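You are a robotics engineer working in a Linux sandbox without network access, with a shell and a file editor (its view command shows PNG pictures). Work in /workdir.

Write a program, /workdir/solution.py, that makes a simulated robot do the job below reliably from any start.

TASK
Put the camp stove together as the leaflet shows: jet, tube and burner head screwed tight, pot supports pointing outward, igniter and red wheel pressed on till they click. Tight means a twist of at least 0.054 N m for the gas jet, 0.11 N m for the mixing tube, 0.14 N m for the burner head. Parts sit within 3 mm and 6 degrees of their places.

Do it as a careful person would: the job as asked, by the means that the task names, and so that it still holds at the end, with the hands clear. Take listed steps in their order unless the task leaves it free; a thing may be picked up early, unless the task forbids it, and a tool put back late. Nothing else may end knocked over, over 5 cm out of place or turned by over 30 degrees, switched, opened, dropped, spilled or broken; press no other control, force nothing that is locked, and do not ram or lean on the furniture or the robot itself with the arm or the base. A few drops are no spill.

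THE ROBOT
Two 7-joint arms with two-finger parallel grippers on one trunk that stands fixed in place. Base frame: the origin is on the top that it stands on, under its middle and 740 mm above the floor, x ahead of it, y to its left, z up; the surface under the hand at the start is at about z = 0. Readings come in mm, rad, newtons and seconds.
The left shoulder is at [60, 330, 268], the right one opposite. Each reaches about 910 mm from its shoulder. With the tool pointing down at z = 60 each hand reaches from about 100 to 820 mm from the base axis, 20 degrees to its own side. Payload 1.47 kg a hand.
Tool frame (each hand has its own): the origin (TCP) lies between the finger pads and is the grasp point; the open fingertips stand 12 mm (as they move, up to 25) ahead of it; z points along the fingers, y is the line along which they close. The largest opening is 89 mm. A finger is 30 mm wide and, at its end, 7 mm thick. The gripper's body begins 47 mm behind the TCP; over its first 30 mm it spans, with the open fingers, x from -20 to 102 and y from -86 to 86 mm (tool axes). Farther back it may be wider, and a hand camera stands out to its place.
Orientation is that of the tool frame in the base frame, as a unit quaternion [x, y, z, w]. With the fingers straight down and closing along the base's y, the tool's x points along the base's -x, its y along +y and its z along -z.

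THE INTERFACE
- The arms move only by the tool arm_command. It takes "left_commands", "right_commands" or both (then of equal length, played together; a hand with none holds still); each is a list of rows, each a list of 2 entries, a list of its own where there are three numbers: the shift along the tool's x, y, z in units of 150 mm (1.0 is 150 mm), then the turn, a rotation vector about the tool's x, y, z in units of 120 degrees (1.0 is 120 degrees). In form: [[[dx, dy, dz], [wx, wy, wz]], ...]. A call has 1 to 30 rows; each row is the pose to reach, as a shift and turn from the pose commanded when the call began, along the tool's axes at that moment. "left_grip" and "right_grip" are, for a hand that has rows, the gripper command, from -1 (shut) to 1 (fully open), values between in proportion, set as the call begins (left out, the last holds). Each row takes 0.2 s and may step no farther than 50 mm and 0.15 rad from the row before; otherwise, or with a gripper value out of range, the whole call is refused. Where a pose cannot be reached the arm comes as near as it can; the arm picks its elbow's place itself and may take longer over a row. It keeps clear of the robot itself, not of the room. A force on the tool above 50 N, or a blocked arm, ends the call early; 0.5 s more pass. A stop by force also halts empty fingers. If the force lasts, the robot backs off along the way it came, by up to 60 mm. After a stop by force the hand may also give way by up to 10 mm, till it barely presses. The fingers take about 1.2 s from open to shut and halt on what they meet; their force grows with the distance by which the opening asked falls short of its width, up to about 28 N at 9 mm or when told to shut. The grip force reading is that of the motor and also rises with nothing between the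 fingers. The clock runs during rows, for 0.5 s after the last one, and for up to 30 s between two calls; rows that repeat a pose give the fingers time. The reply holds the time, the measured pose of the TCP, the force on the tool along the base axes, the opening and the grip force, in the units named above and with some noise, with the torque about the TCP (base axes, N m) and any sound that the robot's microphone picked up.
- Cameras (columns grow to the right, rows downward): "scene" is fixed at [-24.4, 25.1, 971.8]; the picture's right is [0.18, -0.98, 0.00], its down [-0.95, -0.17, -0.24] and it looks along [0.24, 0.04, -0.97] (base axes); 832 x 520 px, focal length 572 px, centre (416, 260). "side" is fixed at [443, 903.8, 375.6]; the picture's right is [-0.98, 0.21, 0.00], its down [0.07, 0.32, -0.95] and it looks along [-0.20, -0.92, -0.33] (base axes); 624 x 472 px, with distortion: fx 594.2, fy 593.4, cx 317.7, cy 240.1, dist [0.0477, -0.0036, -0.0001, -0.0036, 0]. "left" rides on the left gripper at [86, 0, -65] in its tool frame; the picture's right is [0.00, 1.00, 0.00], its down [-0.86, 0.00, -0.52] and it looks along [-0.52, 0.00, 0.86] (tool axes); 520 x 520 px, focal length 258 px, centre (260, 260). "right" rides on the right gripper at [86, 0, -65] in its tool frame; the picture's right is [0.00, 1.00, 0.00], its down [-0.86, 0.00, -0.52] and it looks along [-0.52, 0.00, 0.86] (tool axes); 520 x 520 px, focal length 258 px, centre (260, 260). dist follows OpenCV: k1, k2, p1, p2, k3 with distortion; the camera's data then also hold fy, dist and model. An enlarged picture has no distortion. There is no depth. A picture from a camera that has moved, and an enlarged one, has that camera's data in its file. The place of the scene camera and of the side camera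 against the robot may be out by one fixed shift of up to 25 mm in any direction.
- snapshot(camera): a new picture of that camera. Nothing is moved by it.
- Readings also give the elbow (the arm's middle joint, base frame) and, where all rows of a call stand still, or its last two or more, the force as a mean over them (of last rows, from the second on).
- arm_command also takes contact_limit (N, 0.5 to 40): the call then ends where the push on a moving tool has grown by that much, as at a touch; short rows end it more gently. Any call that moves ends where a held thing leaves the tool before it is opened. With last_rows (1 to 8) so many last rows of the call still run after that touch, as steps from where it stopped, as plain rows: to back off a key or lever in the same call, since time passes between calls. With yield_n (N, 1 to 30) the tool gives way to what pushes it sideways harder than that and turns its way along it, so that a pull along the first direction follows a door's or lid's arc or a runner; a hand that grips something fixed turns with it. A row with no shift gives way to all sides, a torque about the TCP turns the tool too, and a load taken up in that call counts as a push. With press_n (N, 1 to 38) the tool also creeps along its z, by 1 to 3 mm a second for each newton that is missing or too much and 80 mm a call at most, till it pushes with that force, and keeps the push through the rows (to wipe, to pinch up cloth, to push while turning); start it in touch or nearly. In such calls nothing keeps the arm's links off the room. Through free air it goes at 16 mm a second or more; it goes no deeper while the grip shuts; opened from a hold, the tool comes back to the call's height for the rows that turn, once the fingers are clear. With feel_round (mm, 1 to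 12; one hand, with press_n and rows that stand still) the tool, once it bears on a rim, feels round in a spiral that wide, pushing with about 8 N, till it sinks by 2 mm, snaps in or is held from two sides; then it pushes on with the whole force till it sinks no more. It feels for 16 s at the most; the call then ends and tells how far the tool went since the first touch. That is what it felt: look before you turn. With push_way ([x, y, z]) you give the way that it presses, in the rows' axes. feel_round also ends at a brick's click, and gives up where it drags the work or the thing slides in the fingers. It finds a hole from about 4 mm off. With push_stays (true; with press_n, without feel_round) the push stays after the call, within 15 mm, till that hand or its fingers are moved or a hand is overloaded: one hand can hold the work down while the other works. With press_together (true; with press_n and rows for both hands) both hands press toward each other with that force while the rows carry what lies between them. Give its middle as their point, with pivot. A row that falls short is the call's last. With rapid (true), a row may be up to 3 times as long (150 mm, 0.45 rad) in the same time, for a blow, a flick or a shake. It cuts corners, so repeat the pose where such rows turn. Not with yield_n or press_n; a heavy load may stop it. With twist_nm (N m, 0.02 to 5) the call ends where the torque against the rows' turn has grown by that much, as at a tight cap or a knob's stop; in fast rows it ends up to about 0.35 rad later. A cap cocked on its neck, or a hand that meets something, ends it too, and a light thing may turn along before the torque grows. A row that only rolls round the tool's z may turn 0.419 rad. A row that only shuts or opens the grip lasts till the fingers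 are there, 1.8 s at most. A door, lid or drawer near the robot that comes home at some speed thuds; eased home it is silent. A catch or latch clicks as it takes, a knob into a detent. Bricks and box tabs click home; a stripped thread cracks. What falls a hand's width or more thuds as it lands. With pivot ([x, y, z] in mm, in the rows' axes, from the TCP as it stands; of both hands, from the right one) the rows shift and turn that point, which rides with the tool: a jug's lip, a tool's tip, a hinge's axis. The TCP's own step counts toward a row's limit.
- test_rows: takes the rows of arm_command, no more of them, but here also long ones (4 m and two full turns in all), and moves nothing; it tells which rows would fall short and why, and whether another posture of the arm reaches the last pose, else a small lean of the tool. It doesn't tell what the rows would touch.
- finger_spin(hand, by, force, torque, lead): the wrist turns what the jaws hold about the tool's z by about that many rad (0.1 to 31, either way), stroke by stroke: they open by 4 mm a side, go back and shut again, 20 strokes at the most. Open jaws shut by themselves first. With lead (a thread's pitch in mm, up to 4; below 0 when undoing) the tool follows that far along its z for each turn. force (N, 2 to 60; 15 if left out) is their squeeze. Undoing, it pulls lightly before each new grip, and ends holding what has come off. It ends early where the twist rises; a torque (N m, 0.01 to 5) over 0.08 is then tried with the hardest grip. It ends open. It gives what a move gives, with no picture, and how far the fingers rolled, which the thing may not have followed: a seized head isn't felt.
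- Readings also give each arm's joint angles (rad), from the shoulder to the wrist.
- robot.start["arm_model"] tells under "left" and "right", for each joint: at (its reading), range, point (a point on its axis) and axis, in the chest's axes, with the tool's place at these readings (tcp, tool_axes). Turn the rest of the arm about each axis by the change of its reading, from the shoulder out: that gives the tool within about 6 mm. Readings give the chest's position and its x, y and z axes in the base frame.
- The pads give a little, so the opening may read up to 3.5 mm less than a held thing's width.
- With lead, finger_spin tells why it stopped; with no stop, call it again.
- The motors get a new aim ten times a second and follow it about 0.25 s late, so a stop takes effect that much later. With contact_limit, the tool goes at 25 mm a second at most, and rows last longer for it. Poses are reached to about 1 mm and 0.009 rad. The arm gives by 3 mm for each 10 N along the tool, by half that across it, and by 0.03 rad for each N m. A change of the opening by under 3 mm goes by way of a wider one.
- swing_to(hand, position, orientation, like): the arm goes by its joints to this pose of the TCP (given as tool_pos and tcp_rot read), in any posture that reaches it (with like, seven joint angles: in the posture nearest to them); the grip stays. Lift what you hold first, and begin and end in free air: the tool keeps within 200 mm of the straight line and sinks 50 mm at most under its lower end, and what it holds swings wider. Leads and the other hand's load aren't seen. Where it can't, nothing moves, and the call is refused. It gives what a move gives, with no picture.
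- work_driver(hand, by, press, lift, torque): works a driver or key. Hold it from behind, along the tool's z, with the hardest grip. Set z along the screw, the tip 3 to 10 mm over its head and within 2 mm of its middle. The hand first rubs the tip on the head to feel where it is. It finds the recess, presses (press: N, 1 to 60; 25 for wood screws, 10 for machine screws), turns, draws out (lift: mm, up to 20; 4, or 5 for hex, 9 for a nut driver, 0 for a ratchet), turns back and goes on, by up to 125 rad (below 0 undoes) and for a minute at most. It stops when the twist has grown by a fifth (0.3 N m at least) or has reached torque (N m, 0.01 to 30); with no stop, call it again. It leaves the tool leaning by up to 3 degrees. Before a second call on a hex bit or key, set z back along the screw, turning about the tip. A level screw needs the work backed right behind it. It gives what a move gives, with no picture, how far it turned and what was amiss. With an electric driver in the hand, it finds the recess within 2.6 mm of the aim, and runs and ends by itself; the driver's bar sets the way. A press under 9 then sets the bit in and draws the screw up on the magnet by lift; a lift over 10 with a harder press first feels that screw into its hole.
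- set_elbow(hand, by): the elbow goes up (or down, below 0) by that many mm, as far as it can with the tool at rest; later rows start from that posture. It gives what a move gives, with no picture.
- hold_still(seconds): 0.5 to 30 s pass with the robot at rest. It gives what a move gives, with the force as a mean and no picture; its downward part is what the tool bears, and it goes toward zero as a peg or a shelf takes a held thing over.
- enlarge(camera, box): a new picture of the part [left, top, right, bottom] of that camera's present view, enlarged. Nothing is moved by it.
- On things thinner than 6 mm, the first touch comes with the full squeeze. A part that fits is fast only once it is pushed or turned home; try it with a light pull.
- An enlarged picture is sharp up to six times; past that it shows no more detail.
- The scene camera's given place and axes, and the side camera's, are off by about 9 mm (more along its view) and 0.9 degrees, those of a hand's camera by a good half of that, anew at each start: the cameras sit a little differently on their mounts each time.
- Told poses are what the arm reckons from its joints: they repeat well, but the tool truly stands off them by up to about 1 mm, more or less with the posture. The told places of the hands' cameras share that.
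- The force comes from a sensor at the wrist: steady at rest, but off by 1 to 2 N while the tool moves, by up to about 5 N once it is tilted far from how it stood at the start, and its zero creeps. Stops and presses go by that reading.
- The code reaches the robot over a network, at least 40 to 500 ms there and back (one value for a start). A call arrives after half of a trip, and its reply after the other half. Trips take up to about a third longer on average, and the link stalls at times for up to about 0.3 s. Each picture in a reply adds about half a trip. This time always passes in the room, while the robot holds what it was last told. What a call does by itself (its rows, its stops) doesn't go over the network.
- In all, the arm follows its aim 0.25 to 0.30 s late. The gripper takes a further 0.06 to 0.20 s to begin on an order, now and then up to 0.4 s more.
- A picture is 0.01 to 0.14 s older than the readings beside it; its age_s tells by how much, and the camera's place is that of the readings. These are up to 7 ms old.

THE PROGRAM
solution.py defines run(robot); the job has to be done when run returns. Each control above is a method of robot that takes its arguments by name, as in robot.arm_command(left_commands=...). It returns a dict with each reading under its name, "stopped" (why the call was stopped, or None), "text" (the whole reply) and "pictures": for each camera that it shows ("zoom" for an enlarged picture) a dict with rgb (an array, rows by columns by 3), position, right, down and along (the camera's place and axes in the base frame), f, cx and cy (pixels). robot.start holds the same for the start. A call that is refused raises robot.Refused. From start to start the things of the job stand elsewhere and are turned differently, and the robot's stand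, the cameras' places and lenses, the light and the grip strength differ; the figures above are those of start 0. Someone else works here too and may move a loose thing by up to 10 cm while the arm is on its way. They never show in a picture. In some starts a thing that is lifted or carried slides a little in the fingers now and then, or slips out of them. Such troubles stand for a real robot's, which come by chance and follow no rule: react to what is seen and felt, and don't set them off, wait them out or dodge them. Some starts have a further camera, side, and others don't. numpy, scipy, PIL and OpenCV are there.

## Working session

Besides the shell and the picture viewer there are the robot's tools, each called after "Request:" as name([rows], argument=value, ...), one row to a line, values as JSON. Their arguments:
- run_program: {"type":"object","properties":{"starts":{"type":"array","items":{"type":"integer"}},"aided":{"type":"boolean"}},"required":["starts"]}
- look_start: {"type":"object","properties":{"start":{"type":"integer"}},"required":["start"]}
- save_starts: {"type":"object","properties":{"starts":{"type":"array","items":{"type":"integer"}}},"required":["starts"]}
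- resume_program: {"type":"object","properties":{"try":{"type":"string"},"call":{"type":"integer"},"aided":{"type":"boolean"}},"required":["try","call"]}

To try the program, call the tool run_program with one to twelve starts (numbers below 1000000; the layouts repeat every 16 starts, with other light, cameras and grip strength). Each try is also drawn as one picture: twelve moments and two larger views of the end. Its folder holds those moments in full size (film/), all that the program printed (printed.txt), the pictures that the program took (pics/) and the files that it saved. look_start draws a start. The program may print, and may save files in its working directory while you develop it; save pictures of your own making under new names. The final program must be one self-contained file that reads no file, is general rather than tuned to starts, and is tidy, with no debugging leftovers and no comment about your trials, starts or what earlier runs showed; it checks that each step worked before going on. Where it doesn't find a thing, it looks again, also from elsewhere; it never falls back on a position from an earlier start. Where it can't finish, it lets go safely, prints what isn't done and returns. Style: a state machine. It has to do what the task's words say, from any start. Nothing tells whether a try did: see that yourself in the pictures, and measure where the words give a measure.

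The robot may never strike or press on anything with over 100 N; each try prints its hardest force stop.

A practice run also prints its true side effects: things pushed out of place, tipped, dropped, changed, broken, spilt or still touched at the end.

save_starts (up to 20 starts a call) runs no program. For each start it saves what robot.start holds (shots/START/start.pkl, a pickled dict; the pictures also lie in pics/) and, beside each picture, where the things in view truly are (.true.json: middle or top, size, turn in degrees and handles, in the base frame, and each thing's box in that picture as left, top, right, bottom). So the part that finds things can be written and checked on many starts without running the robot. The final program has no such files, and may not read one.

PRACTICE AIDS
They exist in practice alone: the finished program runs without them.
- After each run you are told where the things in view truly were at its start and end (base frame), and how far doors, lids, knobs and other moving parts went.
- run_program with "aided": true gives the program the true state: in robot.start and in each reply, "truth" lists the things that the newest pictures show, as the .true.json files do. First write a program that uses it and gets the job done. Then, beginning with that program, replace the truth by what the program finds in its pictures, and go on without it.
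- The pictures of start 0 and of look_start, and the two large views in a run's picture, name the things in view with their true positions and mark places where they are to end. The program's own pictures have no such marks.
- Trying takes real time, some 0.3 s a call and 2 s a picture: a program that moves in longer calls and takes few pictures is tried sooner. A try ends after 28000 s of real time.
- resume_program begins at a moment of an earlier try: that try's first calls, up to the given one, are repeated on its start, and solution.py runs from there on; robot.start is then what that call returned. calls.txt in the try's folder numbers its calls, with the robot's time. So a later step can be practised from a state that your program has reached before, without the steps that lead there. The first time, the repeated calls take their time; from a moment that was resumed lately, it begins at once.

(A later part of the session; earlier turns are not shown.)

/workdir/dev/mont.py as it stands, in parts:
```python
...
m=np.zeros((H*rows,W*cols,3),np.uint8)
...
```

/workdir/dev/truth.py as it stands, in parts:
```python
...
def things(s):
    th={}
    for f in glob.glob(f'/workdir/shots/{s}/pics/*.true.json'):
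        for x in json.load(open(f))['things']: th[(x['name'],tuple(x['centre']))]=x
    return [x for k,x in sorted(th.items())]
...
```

```bash
cd /workdir && ls && ls dev runs && cat dev/geo.py dev/vis.py
```

```text
dev
pics
runs
shots
solution.py
start0
dev:
base.py
cal1.py
cal2.py
dv.py
fitbase.py
fitbase2.py
fitbase3.py
fitparts.py
fitparts2.py
fitparts3.py
fitparts4.py
geo.py
models.py
mont.py
shapes.py
truth.py
vis.py
x0.py
x1.py

runs:
002_start0
003_start0
004_start0
005_start0
006_start0
007_start0
008_start12
import math

import cv2
import numpy as np
from scipy.spatial.transform import Rotation

UP = np.array([0.0, 0.0, 1.0])


def unit(v):
    v = np.asarray(v, float)
    return v / np.maximum(np.linalg.norm(v, axis=-1, keepdims=True), 1e-12)


def wrap(angle):
    return (angle + math.pi) % math.tau - math.pi


def heading(angle):
    return np.array([math.cos(angle), math.sin(angle), 0.0])


def bearing(v):
    return math.atan2(v[1], v[0])


class Pose:
    def __init__(self, p=(0, 0, 0), R=None):
        self.p = np.array(p, float)
        self.R = np.eye(3) if R is None else np.array(R, float)

    @staticmethod
    def flat(x, y, z=0.0, yaw=0.0):
        return Pose((x, y, z), Rotation.from_rotvec(UP * yaw).as_matrix())

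    @staticmethod
    def step(v):
        return Pose(v[:3], Rotation.from_rotvec(v[3:]).as_matrix())

    def __matmul__(self, other):
        return Pose(self.R @ other.p + self.p, self.R @ other.R)

    def __call__(self, points):
        return np.asarray(points, float) @ self.R.T + self.p

    def inverse(self):
        return Pose(-self.R.T @ self.p, self.R.T)

    def moved(self, shift):
        return Pose(self.p + shift, self.R)

    def vector(self):
        return np.r_[self.p, Rotation.from_matrix(self.R).as_rotvec()]

    @property
    def yaw(self):
        return bearing(self.R[:, 0])


class Lathe:
    def __init__(self, profile, at=(0, 0), smooth=()):
        self.profile = np.array(profile, float)
        self.at = np.array([at[0], at[1], 0.0])
        self.creases = [k for k, (r, _) in enumerate(profile) if r > 0 and k not in smooth]

    def edges(self, eye, gap):
        eye = eye - self.at
        points, tangents = [], []
        for r, z in self.profile[self.creases]:
            a = np.linspace(0, math.tau, max(16, int(math.tau * r / gap)), endpoint=False)
            points.append(np.c_[r * np.cos(a), r * np.sin(a), np.full_like(a, z)])
            tangents.append(np.c_[-np.sin(a), np.cos(a), np.zeros_like(a)])
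        for (r0, z0), (r1, z1) in zip(self.profile, self.profile[1:]):
            if abs(z1 - z0) < 0.3:
                continue
            cos = (r0 + (r1 - r0) * (eye[2] - z0) / (z1 - z0)) / max(math.hypot(eye[0], eye[1]), 1e-6)
            if abs(cos) >= 1:
                continue
            n = max(1, int(math.hypot(r1 - r0, z1 - z0) / gap))
            t = (np.arange(n)[:, None] + 0.5) / n
            for side in (-1, 1):
                out = heading(bearing(eye) + side * math.acos(cos))
                along = out * (r1 - r0) + UP * (z1 - z0)
                points.append(out * r0 + UP * z0 + t * along)
                tangents.append(np.tile(unit(along), (n, 1)))
        return np.vstack(points) + self.at, np.vstack(tangents)

    def hides(self, points, eye):
        p, d = points - self.at, unit(eye - points)
        hidden = np.zeros(len(p), bool)
        with np.errstate(all="ignore"):
            for (r0, z0), (r1, z1) in zip(self.profile, self.profile[1:]):
                if abs(z1 - z0) < 1e-6:
                    t = (z0 - p[:, 2]) / d[:, 2]
                    r = np.hypot(p[:, 0] + t * d[:, 0], p[:, 1] + t * d[:, 1])
                    hidden |= (t > 0.3) & (r > min(r0, r1)) & (r < max(r0, r1))
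                    continue
                slope = (r1 - r0) / (z1 - z0)
                r, grow = r0 + slope * (p[:, 2] - z0), slope * d[:, 2]
                a = d[:, 0] ** 2 + d[:, 1] ** 2 - grow ** 2
                b = p[:, 0] * d[:, 0] + p[:, 1] * d[:, 1] - r * grow
                root = np.sqrt(b * b - a * (p[:, 0] ** 2 + p[:, 1] ** 2 - r * r))
                for t in ((-b - root) / a, (-b + root) / a):
                    z = p[:, 2] + t * d[:, 2]
                    hidden |= (t > 0.3) & (z > min(z0, z1)) & (z < max(z0, z1))
        return hidden


class Block:
    """A convex solid between two matching polygons."""

    def __init__(self, bottom, top, pose=None, lines=None):
        pose = pose or Pose()
        low, high = pose(bottom), pose(top)
        self.corners = np.vstack([low, high])
        nxt = np.roll(np.arange(len(low)), -1)
        self.lines = (np.concatenate([np.stack(pair, 1) for pair in ((low, low[nxt]), (high, high[nxt]), (low, high))])
                      if lines is None else pose(np.reshape(lines, (-1, 2, 3))))
        cap = np.cross(low[1] - low[0], low[2] - low[1])
        self.normals = unit(np.vstack([np.cross(low[nxt] - low, high - low), cap, cap]))
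        anchors = np.vstack([low, low[0], high[0]])
        self.normals *= np.sign(np.sum(self.normals * (anchors - self.corners.mean(0)), 1))[:, None]
        self.offsets = np.sum(self.normals * anchors, 1)

    def edges(self, eye, gap):
        points, tangents = [np.zeros((0, 3))], [np.zeros((0, 3))]
        for a, b in self.lines:
            n = max(1, int(np.linalg.norm(b - a) / gap))
            points.append(a + (np.arange(n)[:, None] + 0.5) / n * (b - a))
            tangents.append(np.tile(unit(b - a), (n, 1)))
        return np.vstack(points), np.vstack(tangents)

    def hides(self, points, eye):
        rate = unit(eye - points) @ self.normals.T
        rate[np.abs(rate) < 1e-9] = 1e-9
        t = (self.offsets - 0.02 - points @ self.normals.T) / rate
        enter = np.where(rate < 0, t, 0).max(1).clip(0)
        leave = np.where(rate > 0, t, np.inf).min(1)
        return leave > enter + 0.1


def rectangle(x0, x1, y0, y1, z):
    return [(x0, y0, z), (x1, y0, z), (x1, y1, z), (x0, y1, z)]


def ring_of(corners):
    return [(a, b) for a, b in zip(corners, corners[1:] + corners[:1])]


def box(x0, x1, y0, y1, z0, z1, pose=None, lines=None):
    return Block(rectangle(x0, x1, y0, y1, z0), rectangle(x0, x1, y0, y1, z1), pose, lines)


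class View:
    def __init__(self, rgb, camera, f, cx, cy):
        self.rgb, self.camera, self.f = rgb, camera, f
        self.centre = np.array([cx, cy]) - 0.5
        self.size = np.array(rgb.shape[1::-1])
        self.tone = cv2.GaussianBlur(np.sqrt(rgb.astype(np.float32) / 255), (0, 0), 0.9)

    def project(self, points):
        local = (np.asarray(points, float) - self.camera.p) @ self.camera.R
        return self.centre + self.f * local[..., :2] / np.maximum(local[..., 2:], 1e-3)

    def on_plane(self, pixels, z):
        xy = (np.asarray(pixels, float) - self.centre) / self.f
        rays = np.concatenate([xy, np.ones_like(xy[..., :1])], -1) @ self.camera.R.T
        return self.camera.p + rays * (z - self.camera.p[2]) / np.minimum(rays[..., 2:], -1e-3)

    def scale(self, point):
        return self.f / max((point - self.camera.p) @ self.camera.R[:, 2], 1.0)

    def contains(self, pixels, margin=0):
        return np.all((pixels > margin) & (pixels < self.size - 1 - margin), -1)


def sample(image, pixels):
    flat = pixels.reshape(-1, pixels.shape[-2], 2).astype(np.float32)
    out = cv2.remap(image, flat, None, cv2.INTER_LINEAR, borderMode=cv2.BORDER_REPLICATE)
    return out.reshape(pixels.shape[:-1] + image.shape[2:])
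def outline(solids, pose, view, blockers=(), gap=7.0):
    eye = pose.inverse()(view.camera.p)
    edges = [solid.edges(eye, gap / view.scale(pose.p)) for solid in solids]
    points, tangents = (np.vstack(column) for column in zip(*edges))
    keep = view.contains(view.project(pose(points)), 3)
    points, tangents = points[keep], tangents[keep]
    for others, place in [(solids, pose), *blockers]:
        back = place.inverse()
        for solid in others:
            keep = ~solid.hides((back @ pose)(points), back(view.camera.p))
            points, tangents = points[keep], tangents[keep]
    return points, tangents


def edge_normals(view, pose, points, tangents):
    pixels = view.project(pose(points))
    along = unit(view.project(pose(points + 0.1 * tangents)) - pixels)
    return pixels, along, np.c_[-along[:, 1], along[:, 0]]


def nearest_edges(view, pixels, along, normals, reach):
    steps = np.arange(-reach - 1, reach + 2)
    line = pixels[:, None] + steps[:, None] * normals[:, None]
    profile = sum(sample(view.tone, line + k * along[:, None]) for k in (-2, 0, 2)) / 3
    slope = np.linalg.norm(profile[:, 2:] - profile[:, :-2], axis=2) / 2
    before, here, after = slope[:, :-2], slope[:, 1:-1], slope[:, 2:]
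    peaks = np.where((here >= before) & (here > after), here, 0)
    steps = steps[2:-2]
    best = (np.minimum(peaks, 0.03) * np.exp(-0.5 * (steps / (0.6 * reach)) ** 2)).argmax(1)
    a, b, c, peak = (values[np.arange(len(best)), best] for values in (before, here, after, peaks))
    offset = steps[best] + np.clip(0.5 * (a - c) / np.minimum(a - 2 * b + c, -1e-9), -0.5, 0.5)
    return offset, np.clip((peak - 0.003) / 0.007, 0, 1)


def refine(solids, pose, views, spread, blockers=(), reaches=(8, 6, 4, 3, 3)):
    spread = np.array(spread, float)
    free = np.flatnonzero(spread)
    start, quality = pose, 0.0
    for reach in reaches:
        rows, offsets, weights = [], [], []
        for view in views:
            points, tangents = outline(solids, pose, view, blockers)
            if len(points) < 5:
                continue
            pixels, along, normals = edge_normals(view, pose, points, tangents)
            offset, weight = nearest_edges(view, pixels, along, normals, reach)
            nudged = [view.project((pose @ Pose.step(np.eye(6)[k] * 1e-4))(points)) for k in free]
            rows.append(np.stack([np.sum((u - pixels) * normals, 1) / 1e-4 for u in nudged], 1))
            offsets.append(offset)
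            weights.append(weight)
        if not rows:
            return pose, 0.0
        rows, offsets, weights = np.vstack(rows), np.concatenate(offsets), np.concatenate(weights)
        stiffness = 9 / spread[free] ** 2
        drift = (start.inverse() @ pose).vector()[free]
        step = np.zeros(6)
        for _ in range(8):
            weight = weights / (1 + ((offsets - rows @ step[free]) / max(0.7, reach / 4)) ** 2)
            step[free] = np.linalg.solve(rows.T @ (rows * weight[:, None]) + np.diag(stiffness),
                                         rows.T @ (weight * offsets) - stiffness * drift)
        pose = pose @ Pose.step(step)
        quality = float(np.mean(weights * (np.abs(offsets - rows @ step[free]) < 1.2)))
    return pose, quality


def shrunk(view, factor):
    size = np.round(view.size * factor).astype(int)
    factor = size[0] / view.size[0]
    rgb = cv2.resize(view.rgb, tuple(size), interpolation=cv2.INTER_AREA)
    return View(rgb, view.camera, view.f * factor, *((view.centre + 0.5) * factor))


def edge_score(view, pixels, normals):
    if not hasattr(view, "slopes"):
        view.slopes = [cv2.Sobel(view.tone, cv2.CV_32F, dx, 1 - dx) / 8 for dx in (1, 0)]
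    gx, gy = (sample(slope, pixels) for slope in view.slopes)
    across = np.linalg.norm(gx * normals[..., :1] + gy * normals[..., 1:], axis=-1)
    along = np.linalg.norm(gy * normals[..., :1] - gx * normals[..., 1:], axis=-1)
    return (np.tanh((across - along).clip(0) / 0.025) * view.contains(pixels)).mean(-1)


def search(solids, poses, view, shifts, blockers=(), keep=3):
    """The best few of the poses, each tried at all of the shifts (base frame)."""
    found = []
    for pose in poses:
        points, tangents = outline(solids, pose, view, blockers, gap=4.0)
        if len(points) < 8:
            continue
        pick = np.linspace(0, len(points) - 1, min(len(points), 250)).astype(int)
        _, _, normals = edge_normals(view, pose, points[pick], tangents[pick])
        score = edge_score(view, view.project(pose(points[pick]) + shifts[:, None]), normals)
        for _ in range(keep):
            k = score.argmax()
            found.append((score[k], pose.moved(shifts[k])))
            score[np.linalg.norm(shifts - shifts[k], axis=1) < 1.5] = -1
    return [pose for _, pose in sorted(found, key=lambda item: -item[0])[:keep]]


def disc_of_shifts(radius, step, u=(1, 0, 0), v=(0, 1, 0)):
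    ticks = np.arange(-int(radius / step), int(radius / step) + 1) * step
    a, b = (grid.ravel() for grid in np.meshgrid(ticks, ticks))
    inside = np.hypot(a, b) <= radius
    return np.outer(a[inside], u) + np.outer(b[inside], v)


def locate(solids, poses, view, radius, spread, blockers=(), plane=((1, 0, 0), (0, 1, 0))):
    step = max(0.35, radius / 22)
    coarse = shrunk(view, min(1.0, 1.3 / (step * view.scale(poses[0].p))))
    starts = search(solids, poses, coarse, disc_of_shifts(radius, step, *plane), blockers)
    fits = []
    for pose in starts:
        pose, _ = refine(solids, pose, [coarse], spread, blockers, (4, 3, 3))
        fits.append(refine(solids, pose, [view], spread, blockers))
    return max(fits, key=lambda fit: fit[1], default=(poses[0], 0.0))
```

```bash
cd /workdir && cat dev/shapes.py dev/x0.py dev/x1.py
```

```text
def hexagon(r, z):
    return [(r * math.cos(k * math.pi / 3), r * math.sin(k * math.pi / 3), z) for k in range(6)]


def plate(polygon, lines=()):
    return Block([(x, -1.5, z) for x, z in polygon], [(x, 1.5, z) for x, z in polygon], lines=lines)


def support_solids():
    teeth = [(36 - 2.65 * k, 92 - 1.4 * (k % 2)) for k in range(21)]
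    rim = [(-7, 0), (7, 0), (7, 66), (36, 82), *teeth, (-17, 82), (-7, 72.5)]
    lines = [((a[0], y, a[1]), (b[0], y, b[1])) for y in (-1.5, 1.5) for a, b in ring_of(rim)]
    lines += [((x, -1.5, z), (x, 1.5, z)) for x, z in rim]
    return [plate([(-7, 0), (7, 0), (7, 80), (-7, 80)], lines),
            plate([(7, 66), (36, 82), (36, 90.6), (-17, 90.6), (-17, 82), (-7, 72.5)])]


SOCKETS = [Pose.flat(0, 0, 0, math.pi / 4 + k * math.pi / 2) @ Pose((55, 0, 12)) for k in range(4)]
BASE_SOLIDS = [
    Lathe([(0, 2.5), (74.87, 2.5), (74.87, 8.8), (71.95, 12), (0, 12)]),
    Lathe([(20, 12), (20, 14), (10.95, 14), (10.95, 25), (9.95, 26), (3.5, 26), (3.5, 33.3), (2.95, 34), (0, 34)],
          smooth=(0, 5, 6)),
    Lathe([(8.95, 12), (8.95, 15), (4, 15), (4, 28), (3, 29), (0, 29)], at=(-46, 0)),
    Lathe([(4, 21), (4, 32), (3, 33), (0, 33)], at=(92, 0)),
    box(70.4, 105.4, -11.7, 11.7, 2.6, 21),
    *(box(-11.5, 11.5, -6.1, 6.1, 0, 20, socket) for socket in SOCKETS),
    *(box(-1, 1, -1, 1, 0, 1, socket, ring_of(rectangle(-9, 9, -3.5, 3.5, 20))) for socket in SOCKETS),
]
SLOTS = [Pose((-9.5, 48 * (k - 1.5), 10)) for k in range(4)]
REST_SOLIDS = [box(-36.8, 36.8, -94.3, 94.3, 0, 9.8), *(box(-12, 12, -6.8, 6.8, 0, 17.7, slot) for slot in SLOTS)]
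SOLIDS = {
    "gas jet": [Block(hexagon(8, 0), hexagon(8, 12)), Block(hexagon(5, 12), hexagon(3, 16))],
    "mixing tube": [Lathe([(0, 0), (14.5, 0), (14.5, 44), (13.5, 45), (10, 45), (10, 56), (9, 57), (6.85, 57), (6.85, 1)], smooth=(8,))],
    "air collar": [Lathe([(15.25, 0), (19.5, 0), (19.5, 16), (18.9, 16.6), (16.2, 16.6), (15.25, 15.6), (15.25, 0)], smooth=(2, 6))],
    "wind guard": [Lathe([(10.5, 0), (14, 0), (27.9, 4.4), (28.9, 13.4), (27.3, 13.4), (26, 5.6), (10.5, 2.4), (10.5, 0)], smooth=(1, 7))],
    "burner head": [Lathe([(0, 0), (13.9, 0), (13.9, 14), (20, 14), (20, 26), (15, 28.6), (8, 30.4), (0, 31)], smooth=(5, 6))],
    "igniter": [Lathe([(0, 0), (9, 0), (9, 36), (7, 39), (3, 39), (3, 60), (0.7, 60), (0.7, 67), (0, 67)], smooth=(2, 6))],
    "valve wheel": [Lathe([(0, 0), (14.85, 0), (14.85, 15.1), (13.05, 17.5), (0, 17.5)])],
    "pot support": support_solids(),
}
import pickle
np.set_printoptions(precision=2,suppress=True,linewidth=200)
SH={'left':np.array([60,330.,0]),'right':np.array([60,-330.,0])}
def downward(p,yaw):
    x=heading(yaw); return Pose(p,np.c_[x,np.cross(-UP,x),-UP])
def tip(w): return math.sqrt(55**2-(w/2-9)**2)-29.9
class X:
    def __init__(s,robot):
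        s.r=robot; s.last=robot.start; s.log=[]
        s.aim={h:s.pose(h) for h in SH}
    def pose(s,h): return Pose(s.last[h+'_tool_pos'],Rotation.from_quat(s.last[h+'_tcp_rot']).as_matrix())
    def say(s,h,tag=''):
        L=s.last; d=(s.aim[h].inverse()@s.pose(h)).vector()
        extra=[l for l in L['text'].split('\n') if not l.startswith(('left','right','clock','chest'))]
        print(tag,h[0],'t',L['clock'],s.pose(h).p,'yaw %.0f'%math.degrees(s.pose(h).yaw),'err',s.pose(h).p-s.aim[h].p,np.degrees(d[3:]),'F',L[h+'_contact_force'],'T',L[h+'_wrist_torque'],'w',L[h+'_gripper_width'],L[h+'_gripper_force'],'q',L[h+'_joint angles'] if 'q' in tag else '',extra)
    def rows(s,h,path,tag='',grip=None,resync=False,**kw):
        while path:
            now,path=path[:30],path[30:]
            rows=[]
            for P in now:
                v=(s.aim[h].inverse()@P).vector(); rows.append([(v[:3]/150).tolist(),(v[3:]/math.radians(120)).tolist()])
            if grip is not None: kw[h+'_grip']=grip
            s.last=s.r.arm_command(**{h+'_commands':rows},**kw); s.aim[h]=now[-1]
            if s.last['stopped']: break
        if tag is not None: s.say(h,tag)
        if s.last['stopped'] or resync or 'out of reach' in s.last['text']: s.aim[h]=s.pose(h)
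    def line(s,h,G,step=30,tag='',**kw):
        A=s.aim[h]; v=(A.inverse()@G).vector(); n=max(1,math.ceil(max(np.linalg.norm(v[:3])/step,np.linalg.norm(v[3:])/.13)))
        s.rows(h,[A@Pose.step(v*k/n) for k in range(1,n+1)],tag,**kw)
    def polar(s,h,P):
        d=P.p-SH[h]; az=bearing(d); return np.array([math.hypot(d[0],d[1]),az,P.p[2],wrap(P.yaw-az)])
    def go(s,h,p,yaw,tag='q',**kw):
        a=s.polar(h,s.aim[h]); b=s.polar(h,downward(p,yaw)); d=b-a
        n=max(1,math.ceil(max(np.linalg.norm([d[0],d[1]*max(a[0],b[0]),d[2]])/38,abs(d[1]+d[3])/.13)))
        path=[]
        for k in range(1,n+1):
            r,az,z,rho=a+d*k/n; path.append(downward(SH[h]+heading(az)*r+UP*z,az+rho))
        s.rows(h,path,tag,**kw)
    def gor(s,h,p,rho,**kw):
        s.go(h,p,bearing(np.array(p)-SH[h])+math.radians(rho),**kw)
    def grip(s,h,w,tag='grip'):
        s.rows(h,[s.aim[h]],tag,grip=float(np.clip(w/88.9*2-1,-1,1)))
    def look(s,h,P,size,label=None):
        T=s.pose(h); a=math.atan2(.5177,.8556)
        C=T@Pose((86,0,-65),np.array([[0,-math.cos(a),-math.sin(a)],[1,0,0],[0,-math.sin(a),math.cos(a)]]))
        l=C.inverse()(P); u=260+257.7*l[:2]/l[2]; hw=int(np.clip(257.7*size/2/l[2],44,260)); u=np.clip(u,hw,520-hw).astype(int).tolist()
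        r=s.r.enlarge(camera=h,box=[u[0]-hw,u[1]-hw,u[0]+hw,u[1]+hw])
        s.log.append(dict(h=h,label=label,pic=r['pictures']['zoom'],read={k:v for k,v in s.last.items() if k not in('pictures',)},keys=list(r),truth=r.get('truth')))
        return r
    def save(s): pickle.dump(s.log,open('log.pkl','wb'))
def truth(robot):
    T={}
    for t in robot.start['truth']:
        L=T.setdefault(t['name'],[])
        if t['centre'] not in [x['centre'] for x in L]: L.append(t)
    return T
def stove(T):
    t=T['stove base'][0]; a=math.radians(t['yaw']-90); c=np.array(t['centre'])-15.3*heading(a); return Pose.flat(c[0],c[1],0,a)
a_=math.atan2(.5177,.8556); M0=Pose((86,0,-65),np.array([[0,-math.cos(a_),-math.sin(a_)],[1,0,0],[0,-math.sin(a_),math.cos(a_)]]))
MOUNT={'left':Pose((0,0,10.63))@M0@Pose.step(np.r_[-0.03,1.76,-2.56,np.radians([-0.38,0.35,-0.25])]),'right':Pose((0,0,2.13))@M0@Pose.step(np.r_[-2.96,2.06,-0.04,np.radians([0.29,-0.45,0.25])])}
GR={'gas jet':(13.9,3),'mixing tube':(29,20),'air collar':(39,5),'wind guard':(57.5,2.5),'burner head':(40,14.5),'igniter':(18,19),'valve wheel':(29.7,3),'pot support':(3,73)}
SEAT={'gas jet':((0,0,26),34),'mixing tube':((0,0,14),42),'air collar':((0,0,14),71),'wind guard':((0,0,59),71),'burner head':((0,0,61),71),'igniter':((-46,0,15),29),'valve wheel':((92,0,21),33)}
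FLIP=np.diag([1.,-1,-1])
def fingers(w):
    t=tip(w); return [box(-15.5,15.5,w/2,w/2+13,t-70,t+.5),box(-15.5,15.5,-w/2-13,-w/2,t-70,t+.5)]
def draw(name,v,items):
    im=np.clip(v.rgb[...,::-1]*1.2,0,255).astype(np.uint8)
    for solids,pose,bl in items:
        for u in v.project(pose(outline(solids,pose,v,bl,3)[0])): im[int(round(u[1])),int(round(u[0]))]=(0,255,0)
    cv2.imwrite(name+'.jpg',im)
class Y(X):
    n=0
    def view(s,h,P,size):
        p=s.look(h,P,size)['pictures']['zoom']; return View(p['rgb'],s.pose(h)@MOUNT[h],p['f'],p['cx'],p['cy'])
    def still(s,h,n=2,tag=None): s.rows(h,[s.aim[h]]*n,tag=tag)
    def hand(s,h): return [(fingers(s.last[h+'_gripper_width']),s.pose(h))]
    def dr(s,v,items): s.n+=1; draw('d%02d'%s.n,v,items)
    def settle(s,h,G,tol=.3,n=4):
        for k in range(n):
            e=G.p-s.pose(h).p
            if np.linalg.norm(e[:2])<tol: break
            s.rows(h,[s.aim[h].moved(e*[1,1,0])]*2,tag=None)
        print('settle',k,s.pose(h).p-G.p)
    def pick(s,h,n,c,rho,yaw0=0):
        w,tz=GR[n]; top=max(q.profile[:,1].max() if hasattr(q,'profile') else q.corners[:,2].max() for q in SOLIDS[n])
        s.gor(h,[c[0],c[1],150],rho,tag=None,grip=(w+16)/88.9*2-1)
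        s.gor(h,[c[0],c[1],top+45],rho,tag=None); s.still(h)
        v=s.view(h,np.array([c[0],c[1],top/2]),max(w,top)*1.3+14)
        poses=[Pose.flat(c[0],c[1],0,math.radians(a)) for a in (range(0,60,6) if n=='gas jet' else [0])]
        P,q=locate(SOLIDS[n],poses,v,6,(5,5,0,0,0,.3*(n=='gas jet')),s.hand(h)); print(n,'found',P.p,math.degrees(P.yaw),q); s.dr(v,[(SOLIDS[n],P,s.hand(h))])
        yaw=s.aim[h].yaw
        if n=='gas jet': yaw+=wrap((P.yaw-yaw)*6)/6
        G=downward(P.p+UP*(tz+tip(w)),yaw)
        s.line(h,G.moved(UP*(top+2)),tag=None); s.line(h,G,step=10,contact_limit=8,tag='down'); s.settle(h,G)
        s.grip(h,0); s.still(h,2,'held')
        H=s.pose(h).inverse()@Pose.flat(P.p[0],P.p[1],0,yaw); H=Pose((H.p[0],0,H.p[2]),FLIP)
        s.line(h,s.aim[h].moved(UP*30),tag='lift')
        return H
    def inhand(s,h,n,H):
        top=max(q.profile[:,1].max() if hasattr(q,'profile') else q.corners[:,2].max() for q in SOLIDS[n])
        T=s.pose(h); v=s.view(h,(T@H)((0,0,top/2)),max(GR[n][0],top)*1.2+14)
        P,q=locate(SOLIDS[n],[T@H],v,4,(5,.6,5,.01,.1,.03*(n in('gas jet','pot support'))),s.hand(h),plane=(T.R[:,0],T.R[:,2])); s.dr(v,[(SOLIDS[n],P,s.hand(h))])
        d=((T@H).inverse()@P).vector(); print(n,'inhand d',d[:3],np.degrees(d[3:]),'q',q,'H',(T.inverse()@P).p)
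        return T.inverse()@P
    def base(s,h,S,done,held=()):
        v=s.view(h,S((10,0,15)),200); bl=s.hand(h)+[(SOLIDS[n],S@Pose(SEAT[n][0])) for n in done]+list(held)
        P,q=locate(BASE_SOLIDS,[S],v,5,(5,5,1.5,.004,.004,.2),bl); s.dr(v,[(BASE_SOLIDS,P,bl)])
        print('base',P.p,np.degrees(P.vector()[3:]),q); return P
    def bring(s,h,n,H,S,done,rho=None,yaw=None):
        seat,entry=SEAT[n]; c=S(seat); z=max(s.aim[h].p[2],H.p[2]+max([50]+[100 for d in done if d!='gas jet']))
        s.line(h,Pose([*s.aim[h].p[:2],z],s.aim[h].R),tag=None)
        if yaw is None: yaw=bearing(c-SH[h])+math.radians(rho)
        s.go(h,[c[0],c[1],z],yaw,tag=None)
        s.go(h,[c[0],c[1],entry+10+H.p[2]],yaw); s.still(h,3,'hover')
        H=s.inhand(h,n,H); S=s.base(h,S,done,[(SOLIDS[n],s.pose(h)@H)])
        G=downward([0,0,0],yaw); G=G.moved(S(seat)-(G@H).p)
        s.line(h,G.moved(UP*(entry+3-seat[2])),tag=None); s.settle(h,G)
        s.off=s.aim[h].p-s.pose(h).p
        return H,S,G
    def depth(s,h,G): print('   above seat',s.pose(h).p-G.p)
    def call(s,h,name,**kw):
        s.last=getattr(s.r,name)(**kw); s.say(h,name); s.aim[h]=s.pose(h)
    def calibrate(s,h,S):
        from scipy.optimize import least_squares
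        MOUNT[h]=M0; obs=[]; sg=1 if h=='left' else -1
        for z,rho in ((190,-120),(95,-120),(95,0),(95,120)):
            s.gor(h,S((0,0,z)),sg*rho,tag=None); s.still(h)
            v=s.view(h,S((10,0,15)),220)
            P,q=locate(BASE_SOLIDS,[S],v,14,(20,20,10,.02,.02,.2),s.hand(h)); print('cal',P.p,q)
            obs.append((s.pose(h),v.camera.inverse()@P))
        def res(x):
            B=Pose.flat(x[6],x[7],0,x[8]).inverse()
            return np.concatenate([(B@T@M0@Pose.step(x[:6])@o).vector()*[1,1,1,100,100,100] for T,o in obs]+[x[:6]*[.03,.03,.03,20,20,20]])
        r=least_squares(res,np.r_[np.zeros(6),S.p[:2],S.yaw]); print(h,'mount',r.x[:3],np.degrees(r.x[3:6]),r.x[6:8],'rms',r.fun[:-6].reshape(-1,6).std(0))
        MOUNT[h]=M0@Pose.step(r.x[:6]); print('MOUNT',h,MOUNT[h].vector().round(5).tolist())
        return Pose.flat(r.x[6],r.x[7],0,r.x[8])
```

```bash
cd /workdir && sed -n '/^def run/,$p' solution.py; cat runs/008_start12/printed.txt | head -80; ls runs/008_start12
```

```text
def run(robot):
    x=Y(robot); T=truth(robot); S=stove(T); h='left'
    x.gor('right',[330,-400,300],-90,tag=None)
    n='gas jet'
    S=x.calibrate(h,S)
    H=x.pick(h,n,T[n][0]['centre'],-130)
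    H,S,G=x.bring(h,n,H,S,[],rho=-90)
    x.line(h,G.moved(x.off*[1,1,0]),step=1.5,contact_limit=4,tag='touch'); x.depth(h,G)
    x.still(h,3,'rest'); x.depth(h,G)
    x.inhand(h,n,H)
    for k in range(3):
        x.call(h,'finger_spin',hand=h,by=6.28,force=15,torque=0.08,lead=1.5); x.depth(h,G)
        x.inhand(h,n,H)
cal [251.06  68.44  -8.82] 0.6747190356254578
cal [250.82  68.57  -3.69] 0.41900262236595154
cal [252.95  65.07  -5.38] 0.5147178173065186
cal [255.15  71.56  -2.67] 0.4690760374069214
left mount [-1.92  3.84 -3.14] [-0.31  0.28  0.19] [253.27  68.41] rms [0.74 0.71 2.33 1.44 0.89 0.97]
MOUNT left [84.33546, -1.9156, -69.67152, -0.4352, -0.42637, 1.52937]
gas jet found [410.01  66.08   0.  ] 24.474542901523503 0.41794353723526
down l t 48.7 [410.2  66.3  28.5] yaw -155 err [0.19 0.22 0.44] [-0.02  0.11 -0.12] F [0.3, 0.0, 0.0] T [0.01, 0.05, 0.0] w 29.7 0.0 q  []
settle 0 [0.19 0.22 0.44]
grip l t 50.5 [410.1  66.4  28.6] yaw -155 err [0.09 0.32 0.54] [-0.02  0.11 -0.12] F [0.2, 0.0, -0.1] T [0.01, 0.03, 0.0] w 15.8 28.0 q  []
held l t 52.0 [410.1  66.4  28.6] yaw -155 err [0.09 0.32 0.54] [-0.02  0.11 -0.12] F [0.2, -0.1, 0.2] T [0.03, 0.03, 0.0] w 15.8 28.0 q  []
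lift l t 53.2 [410.1  66.6  58.4] yaw -155 err [0.09 0.52 0.34] [-0.02  0.11 -0.12] F [0.4, 0.0, -0.3] T [0.02, 0.06, 0.0] w 15.8 27.8 q  []
q l t 57.7 [252.4  68.4  72.8] yaw -144 err [-0.87 -0.01  0.2 ] [-0.11 -0.04  0.1 ] F [0.3, 0.0, -0.1] T [0.01, 0.04, 0.0] w 15.8 27.9 q [0.852, -0.182, 0.089, 2.751, 0.028, 0.574, -1.59] []
hover l t 59.4 [252.6  68.3  73.1] yaw -144 err [-0.67 -0.11  0.5 ] [-0.11 -0.04  0.1 ] F [0.4, 0.0, -0.2] T [0.01, 0.06, 0.0] w 15.8 27.6 q  []
gas jet inhand d [-2.93  0.9  -4.65] [0.14 0.63 3.16] q 0.56294846534729 H [-2.77 -0.9  33.25]
base [252.93  69.11  -4.95] [ 0.23  0.   12.89] 0.8334019184112549
settle 1 [ 0.11 -0.19 11.19]
touch l t 66.0 [250.4  68.3  60.8] yaw -144 err [ 0.43 -0.26  6.49] [-0.11 -0.04  0.1 ] F [0.3, -0.4, -0.4] T [0.01, 0.05, 0.0] w 15.8 27.8 q  ["stopped in row 6 (left hand): the force on the tool changed by as much as was asked; the commanded pose now lies on the row's line, as far along as the tool got"]
   above seat [0.21 0.21 6.49]
rest l t 67.7 [250.5  68.1  61. ] yaw -144 err [ 0.1 -0.2  0.2] [0. 0. 0.] F [0.4, -0.3, -0.1] T [0.05, 0.06, 0.0] w 15.8 28.1 q  []
   above seat [0.31 0.01 6.69]
gas jet inhand d [ 0.2  -0.12  0.1 ] [-0.3   0.01  4.76] q 0.9291608333587646 H [-2.56 -0.79 33.15]
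finger_spin l t 96.5 [250.9  68.5  59.3] yaw -144 err [ 0.5  0.2 -1.5] [-0.18  0.18  0.  ] F [0.4, -0.3, 0.2] T [0.05, 0.05, 0.0] w 24.8 0.2 q  ['fingers rolled: 6.283', 'strokes: 3']
   above seat [0.71 0.41 4.99]
gas jet inhand d [ 1.14 -0.15 -1.63] [-0.1  -0.15  7.17] q 0.7993535399436951 H [-1.63 -0.81 34.9 ]
finger_spin l t 126.4 [250.7  68.2  57.6] yaw -144 err [-0.2 -0.3 -1.7] [-0.33 -0.11 -0.11] F [0.4, 0.0, -0.1] T [0.01, 0.06, 0.0] w 24.4 0.1 q  ['fingers rolled: 6.283', 'strokes: 3']
   above seat [0.51 0.11 3.29]
gas jet inhand d [ 3.79 -0.01  1.7 ] [ 0.08 -0.77  0.77] q 0.36800554394721985 H [ 1.03 -1.09 31.6 ]
finger_spin l t 155.7 [250.9  68.4  56. ] yaw -143 err [ 0.2  0.2 -1.6] [-0.15 -0.29 -0.26] F [0.4, 0.0, 0.0] T [0.01, 0.06, 0.0] w 22.4 0.0 q  ['fingers rolled: 6.283', 'strokes: 3']
   above seat [0.71 0.31 1.69]
gas jet inhand d [ 4.61 -0.04  2.49] [ 0.08 -0.22  0.62] q 0.3751222491264343 H [ 1.87 -1.1  30.81]
calls.txt
d01.jpg
d02.jpg
d03.jpg
d04.jpg
d05.jpg
d06.jpg
d07.jpg
film
film.png
pics
printed.txt
solution.py
```

```bash
cd /workdir && cat dev/mont.py; ls runs/008_start12/pics; python3 dev/mont.py /tmp/m.jpg 4 runs/008_start12/d0*.jpg; python3 -c "
from PIL import Image
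print(Image.open('/tmp/m.jpg').size)"
```

```text
import sys,cv2,numpy as np
# mont.py out cols [rot] files...
out=sys.argv[1]; cols=int(sys.argv[2]); fs=sys.argv[3:]
rot=False; sc=1
while fs[0] in('rot',) or fs[0].startswith('s='):
    if fs[0]=='rot': rot=True
    else: sc=float(fs[0][2:])
    fs=fs[1:]
ims=[]
for f in fs:
    im=cv2.imread(f)
    if rot: im=im[::-1,::-1].copy()
    if sc!=1: im=cv2.resize(im,None,fx=sc,fy=sc,interpolation=cv2.INTER_AREA if sc<1 else cv2.INTER_CUBIC)
    cv2.putText(im,f.split('/')[-1][:-4],(3,14),0,0.5,(0,255,255),1)
    ims.append(im)
H=max(i.shape[0] for i in ims); W=max(i.shape[1] for i in ims)
rows=(len(ims)+cols-1)//cols
m=np.zeros((H*rows,W*cols,3),np.uint8)
for k,i in enumerate(ims): m[k//cols*H:k//cols*H+i.shape[0],k%cols*W:k%cols*W+i.shape[1]]=i
cv2.imwrite(out,m)
000_left.json
000_left.png
000_right.json
000_right.png
000_scene.json
000_scene.png
000_side.json
000_side.png
007_zoom.json
007_zoom.png
011_zoom.json
011_zoom.png
015_zoom.json
015_zoom.png
019_zoom.json
019_zoom.png
025_zoom.json
025_zoom.png
038_zoom.json
038_zoom.png
039_zoom.json
039_zoom.png
046_zoom.json
046_zoom.png
049_zoom.json
049_zoom.png
052_zoom.json
052_zoom.png
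055_zoom.json
055_zoom.png
(2080, 1040)
```

```bash
cd /workdir && cat dev/truth.py; cat dev/dv.py; python3 -c "
import sys; sys.path.insert(0,'dev')
from truth import things
T=things(12)
for k,v in T.items(): print(k,v)
"; cat runs/008_start12/pics/$(ls runs/008_start12/pics | grep json | head -6 | tail -1)
```

```text
import json,glob,numpy as np
def things(s):
    th={}
    for f in glob.glob(f'/workdir/shots/{s}/pics/*.true.json'):
        for x in json.load(open(f))['things']: th[(x['name'],tuple(x['centre']))]=x
    return [x for k,x in sorted(th.items())]
if __name__=='__main__':
  for s in range(16):
    o=[]
    for x in things(s):
        c=np.array(x['centre'][:2]); l=np.linalg.norm(c-[60,330]); r=np.linalg.norm(c-[60,-330])
        if x['name'] in('leaflet','peg block','slotted rest'): continue
        okl=225<l<700; okr=225<r<700
        if x['name']=='stove base' or not(okl or okr) or np.linalg.norm(c)<200: o.append(f"{x['name']} {c.astype(int).tolist()} L{l:.0f} R{r:.0f}")
    print(s,' | '.join(o))
import sys,json,pickle,glob,os
sys.path.insert(0,'/workdir/dev')
from geo import *
from scipy.optimize import least_squares
np.set_printoptions(precision=2,suppress=True,linewidth=200)
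def load(f):
    f=f.replace('.png','')
    j=json.load(open(f+'.json')); rgb=cv2.imread(f+'.png')[...,::-1].copy()
    R=Rotation.from_matrix(np.c_[j['right'],j['down'],j['along']]).as_matrix()
    return View(rgb,Pose(j['position'],R),j['f'],j['cx'],j['cy'])
def alledges(model,eye,gap):
    e=[s.edges(eye,gap) for s in model]
    return np.vstack([a for a,b in e]),np.vstack([b for a,b in e])
def vis(model,P,eye):
    h=np.zeros(len(P),bool)
    for s in model: h|=s.hides(P,eye)
    return ~h
def overlay(v,model,pose,sc=2,gap=0.7,im=None):
    eye=pose.inverse()(v.camera.p)
    P,T=alledges(model,eye,gap); P=P[vis(model,P,eye)]
    if im is None: im=cv2.resize(np.clip(v.rgb[...,::-1]*1.4,0,255).astype(np.uint8),None,fx=sc,fy=sc,interpolation=cv2.INTER_CUBIC)
    for u in (v.project(pose(P))+.5)*sc-.5:
        if abs(u).max()<1e4: cv2.circle(im,(int(round(u[0])),int(round(u[1]))),0 if sc<2 else 1,(0,255,0),-1)
    return im
def match(v,P,T,W,sig=None):
    u=v.project(P); t=unit(v.project(P+T*.1)-u); n=np.c_[-t[:,1],t[:,0]]
    s=np.arange(-W-1,W+2)
    prof=sum(sample(v.tone,u[:,None]+s[None,:,None]*n[:,None]+k*t[:,None]) for k in(-2,0,2))/3
    g=np.linalg.norm(prof[:,2:]-prof[:,:-2],axis=2)/2
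    pk=np.zeros_like(g); m=(g[:,1:-1]>=g[:,:-2])&(g[:,1:-1]>g[:,2:])
    pk[:,1:-1]=np.where(m,g[:,1:-1],0)
    sc=np.minimum(pk,0.03)*np.exp(-.5*(s[1:-1]/(W*.6))**2)
    k=sc.argmax(1).clip(1,g.shape[1]-2); i=np.arange(len(P))
    a,b,c=g[i,k-1],g[i,k],g[i,k+1]
    off=s[1:-1][k]+np.clip(.5*(a-c)/np.minimum(a-2*b+c,-1e-9),-.5,.5)
    w=np.clip((pk[i,k]-.004)/.01,0,1)*v.contains(u,3)
    return u+n*off[:,None],n,w
def shapefit(build,prm,free,views,poses,Ws=(12,8,5,4,3,3),gap=0.8,dof=(0,1,2,3,4,5),shared=None,prior=1.0,verbose=True):
    "poses: per view object pose; shared: index list mapping views->pose index"
    prm=dict(prm); shared=shared or list(range(len(views))); poses=list(poses); nf=len(free); nd=len(dof)
    p00=np.array([prm[k] for k in free],float)
    for W in Ws:
        model=build(prm); data=[]
        for v,k in zip(views,shared):
            eye=poses[k].inverse()(v.camera.p); P,T=alledges(model,eye,gap); ok=vis(model,P,eye)
            u,n,w=match(v,poses[k](P[ok]),T[ok]@poses[k].R.T,W); data.append((eye,ok,u,n,w,P))
        def res(x,D=None):
            out=[]
            for i,(v,k,(eye,ok,u,n,w,P)) in enumerate(zip(views,shared,data)):
                d=np.zeros(6); d[list(dof)]=x[nf+k*nd:nf+k*nd+nd]; d[3:]/=50
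                Q=P[ok]+(D[i]@x[:nf] if nf else 0)
                out.append(w*np.sum((v.project((poses[k]@Pose.step(d))(Q))-u)*n,1))
            out.append((x[:nf]+np.array([prm[k] for k in free])-p00)*prior); out.append(x[nf:]*.3)
            return np.concatenate(out)
        D=[]
        ms=[]
        for f in free:
            q=dict(prm); q[f]+=1e-6; ms.append(build(q))
        for (eye,ok,u,n,w,P) in data:
            cols=[]
            for m in ms:
                Q=alledges(m,eye,gap)[0]
                cols.append((Q-P)[ok]/1e-6 if len(Q)==len(P) else np.zeros((ok.sum(),3)))
            D.append(np.stack(cols,-1) if nf else None)
        r=least_squares(res,np.zeros(nf+nd*len(poses)),args=(D,),loss='cauchy',f_scale=max(.7,W/4))
        for i,f in enumerate(free): prm[f]+=r.x[i]
        for k in range(len(poses)):
            d=np.zeros(6); d[list(dof)]=r.x[nf+k*nd:nf+k*nd+nd]; d[3:]/=50; poses[k]=poses[k]@Pose.step(d)
    if verbose: print('med',np.median(np.abs(r.fun[r.fun!=0])),{k:round(float(prm[k]),2) for k in free})
    return prm,poses
def grid(ims,cols):
    H=max(i.shape[0] for i in ims); W=max(i.shape[1] for i in ims); rows=(len(ims)+cols-1)//cols
    m=np.zeros((H*rows,W*cols,3),np.uint8)
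    for k,i in enumerate(ims): m[k//cols*H:k//cols*H+i.shape[0],k%cols*W:k%cols*W+i.shape[1]]=i
    return m
{"position": [165.2, 58.0, 160.2], "right": [-0.1075, 0.9942, -0.0003], "down": [0.8522, 0.0923, 0.5151], "along": [0.512, 0.0551, -0.8572], "f": 413.7, "cx": 260.0, "cy": 244.0, "age_s": 0.04}Traceback (most recent call last):
  File "<string>", line 5, in <module>
    for k,v in T.items(): print(k,v)
               ^^^^^^^
AttributeError: 'list' object has no attribute 'items'
```

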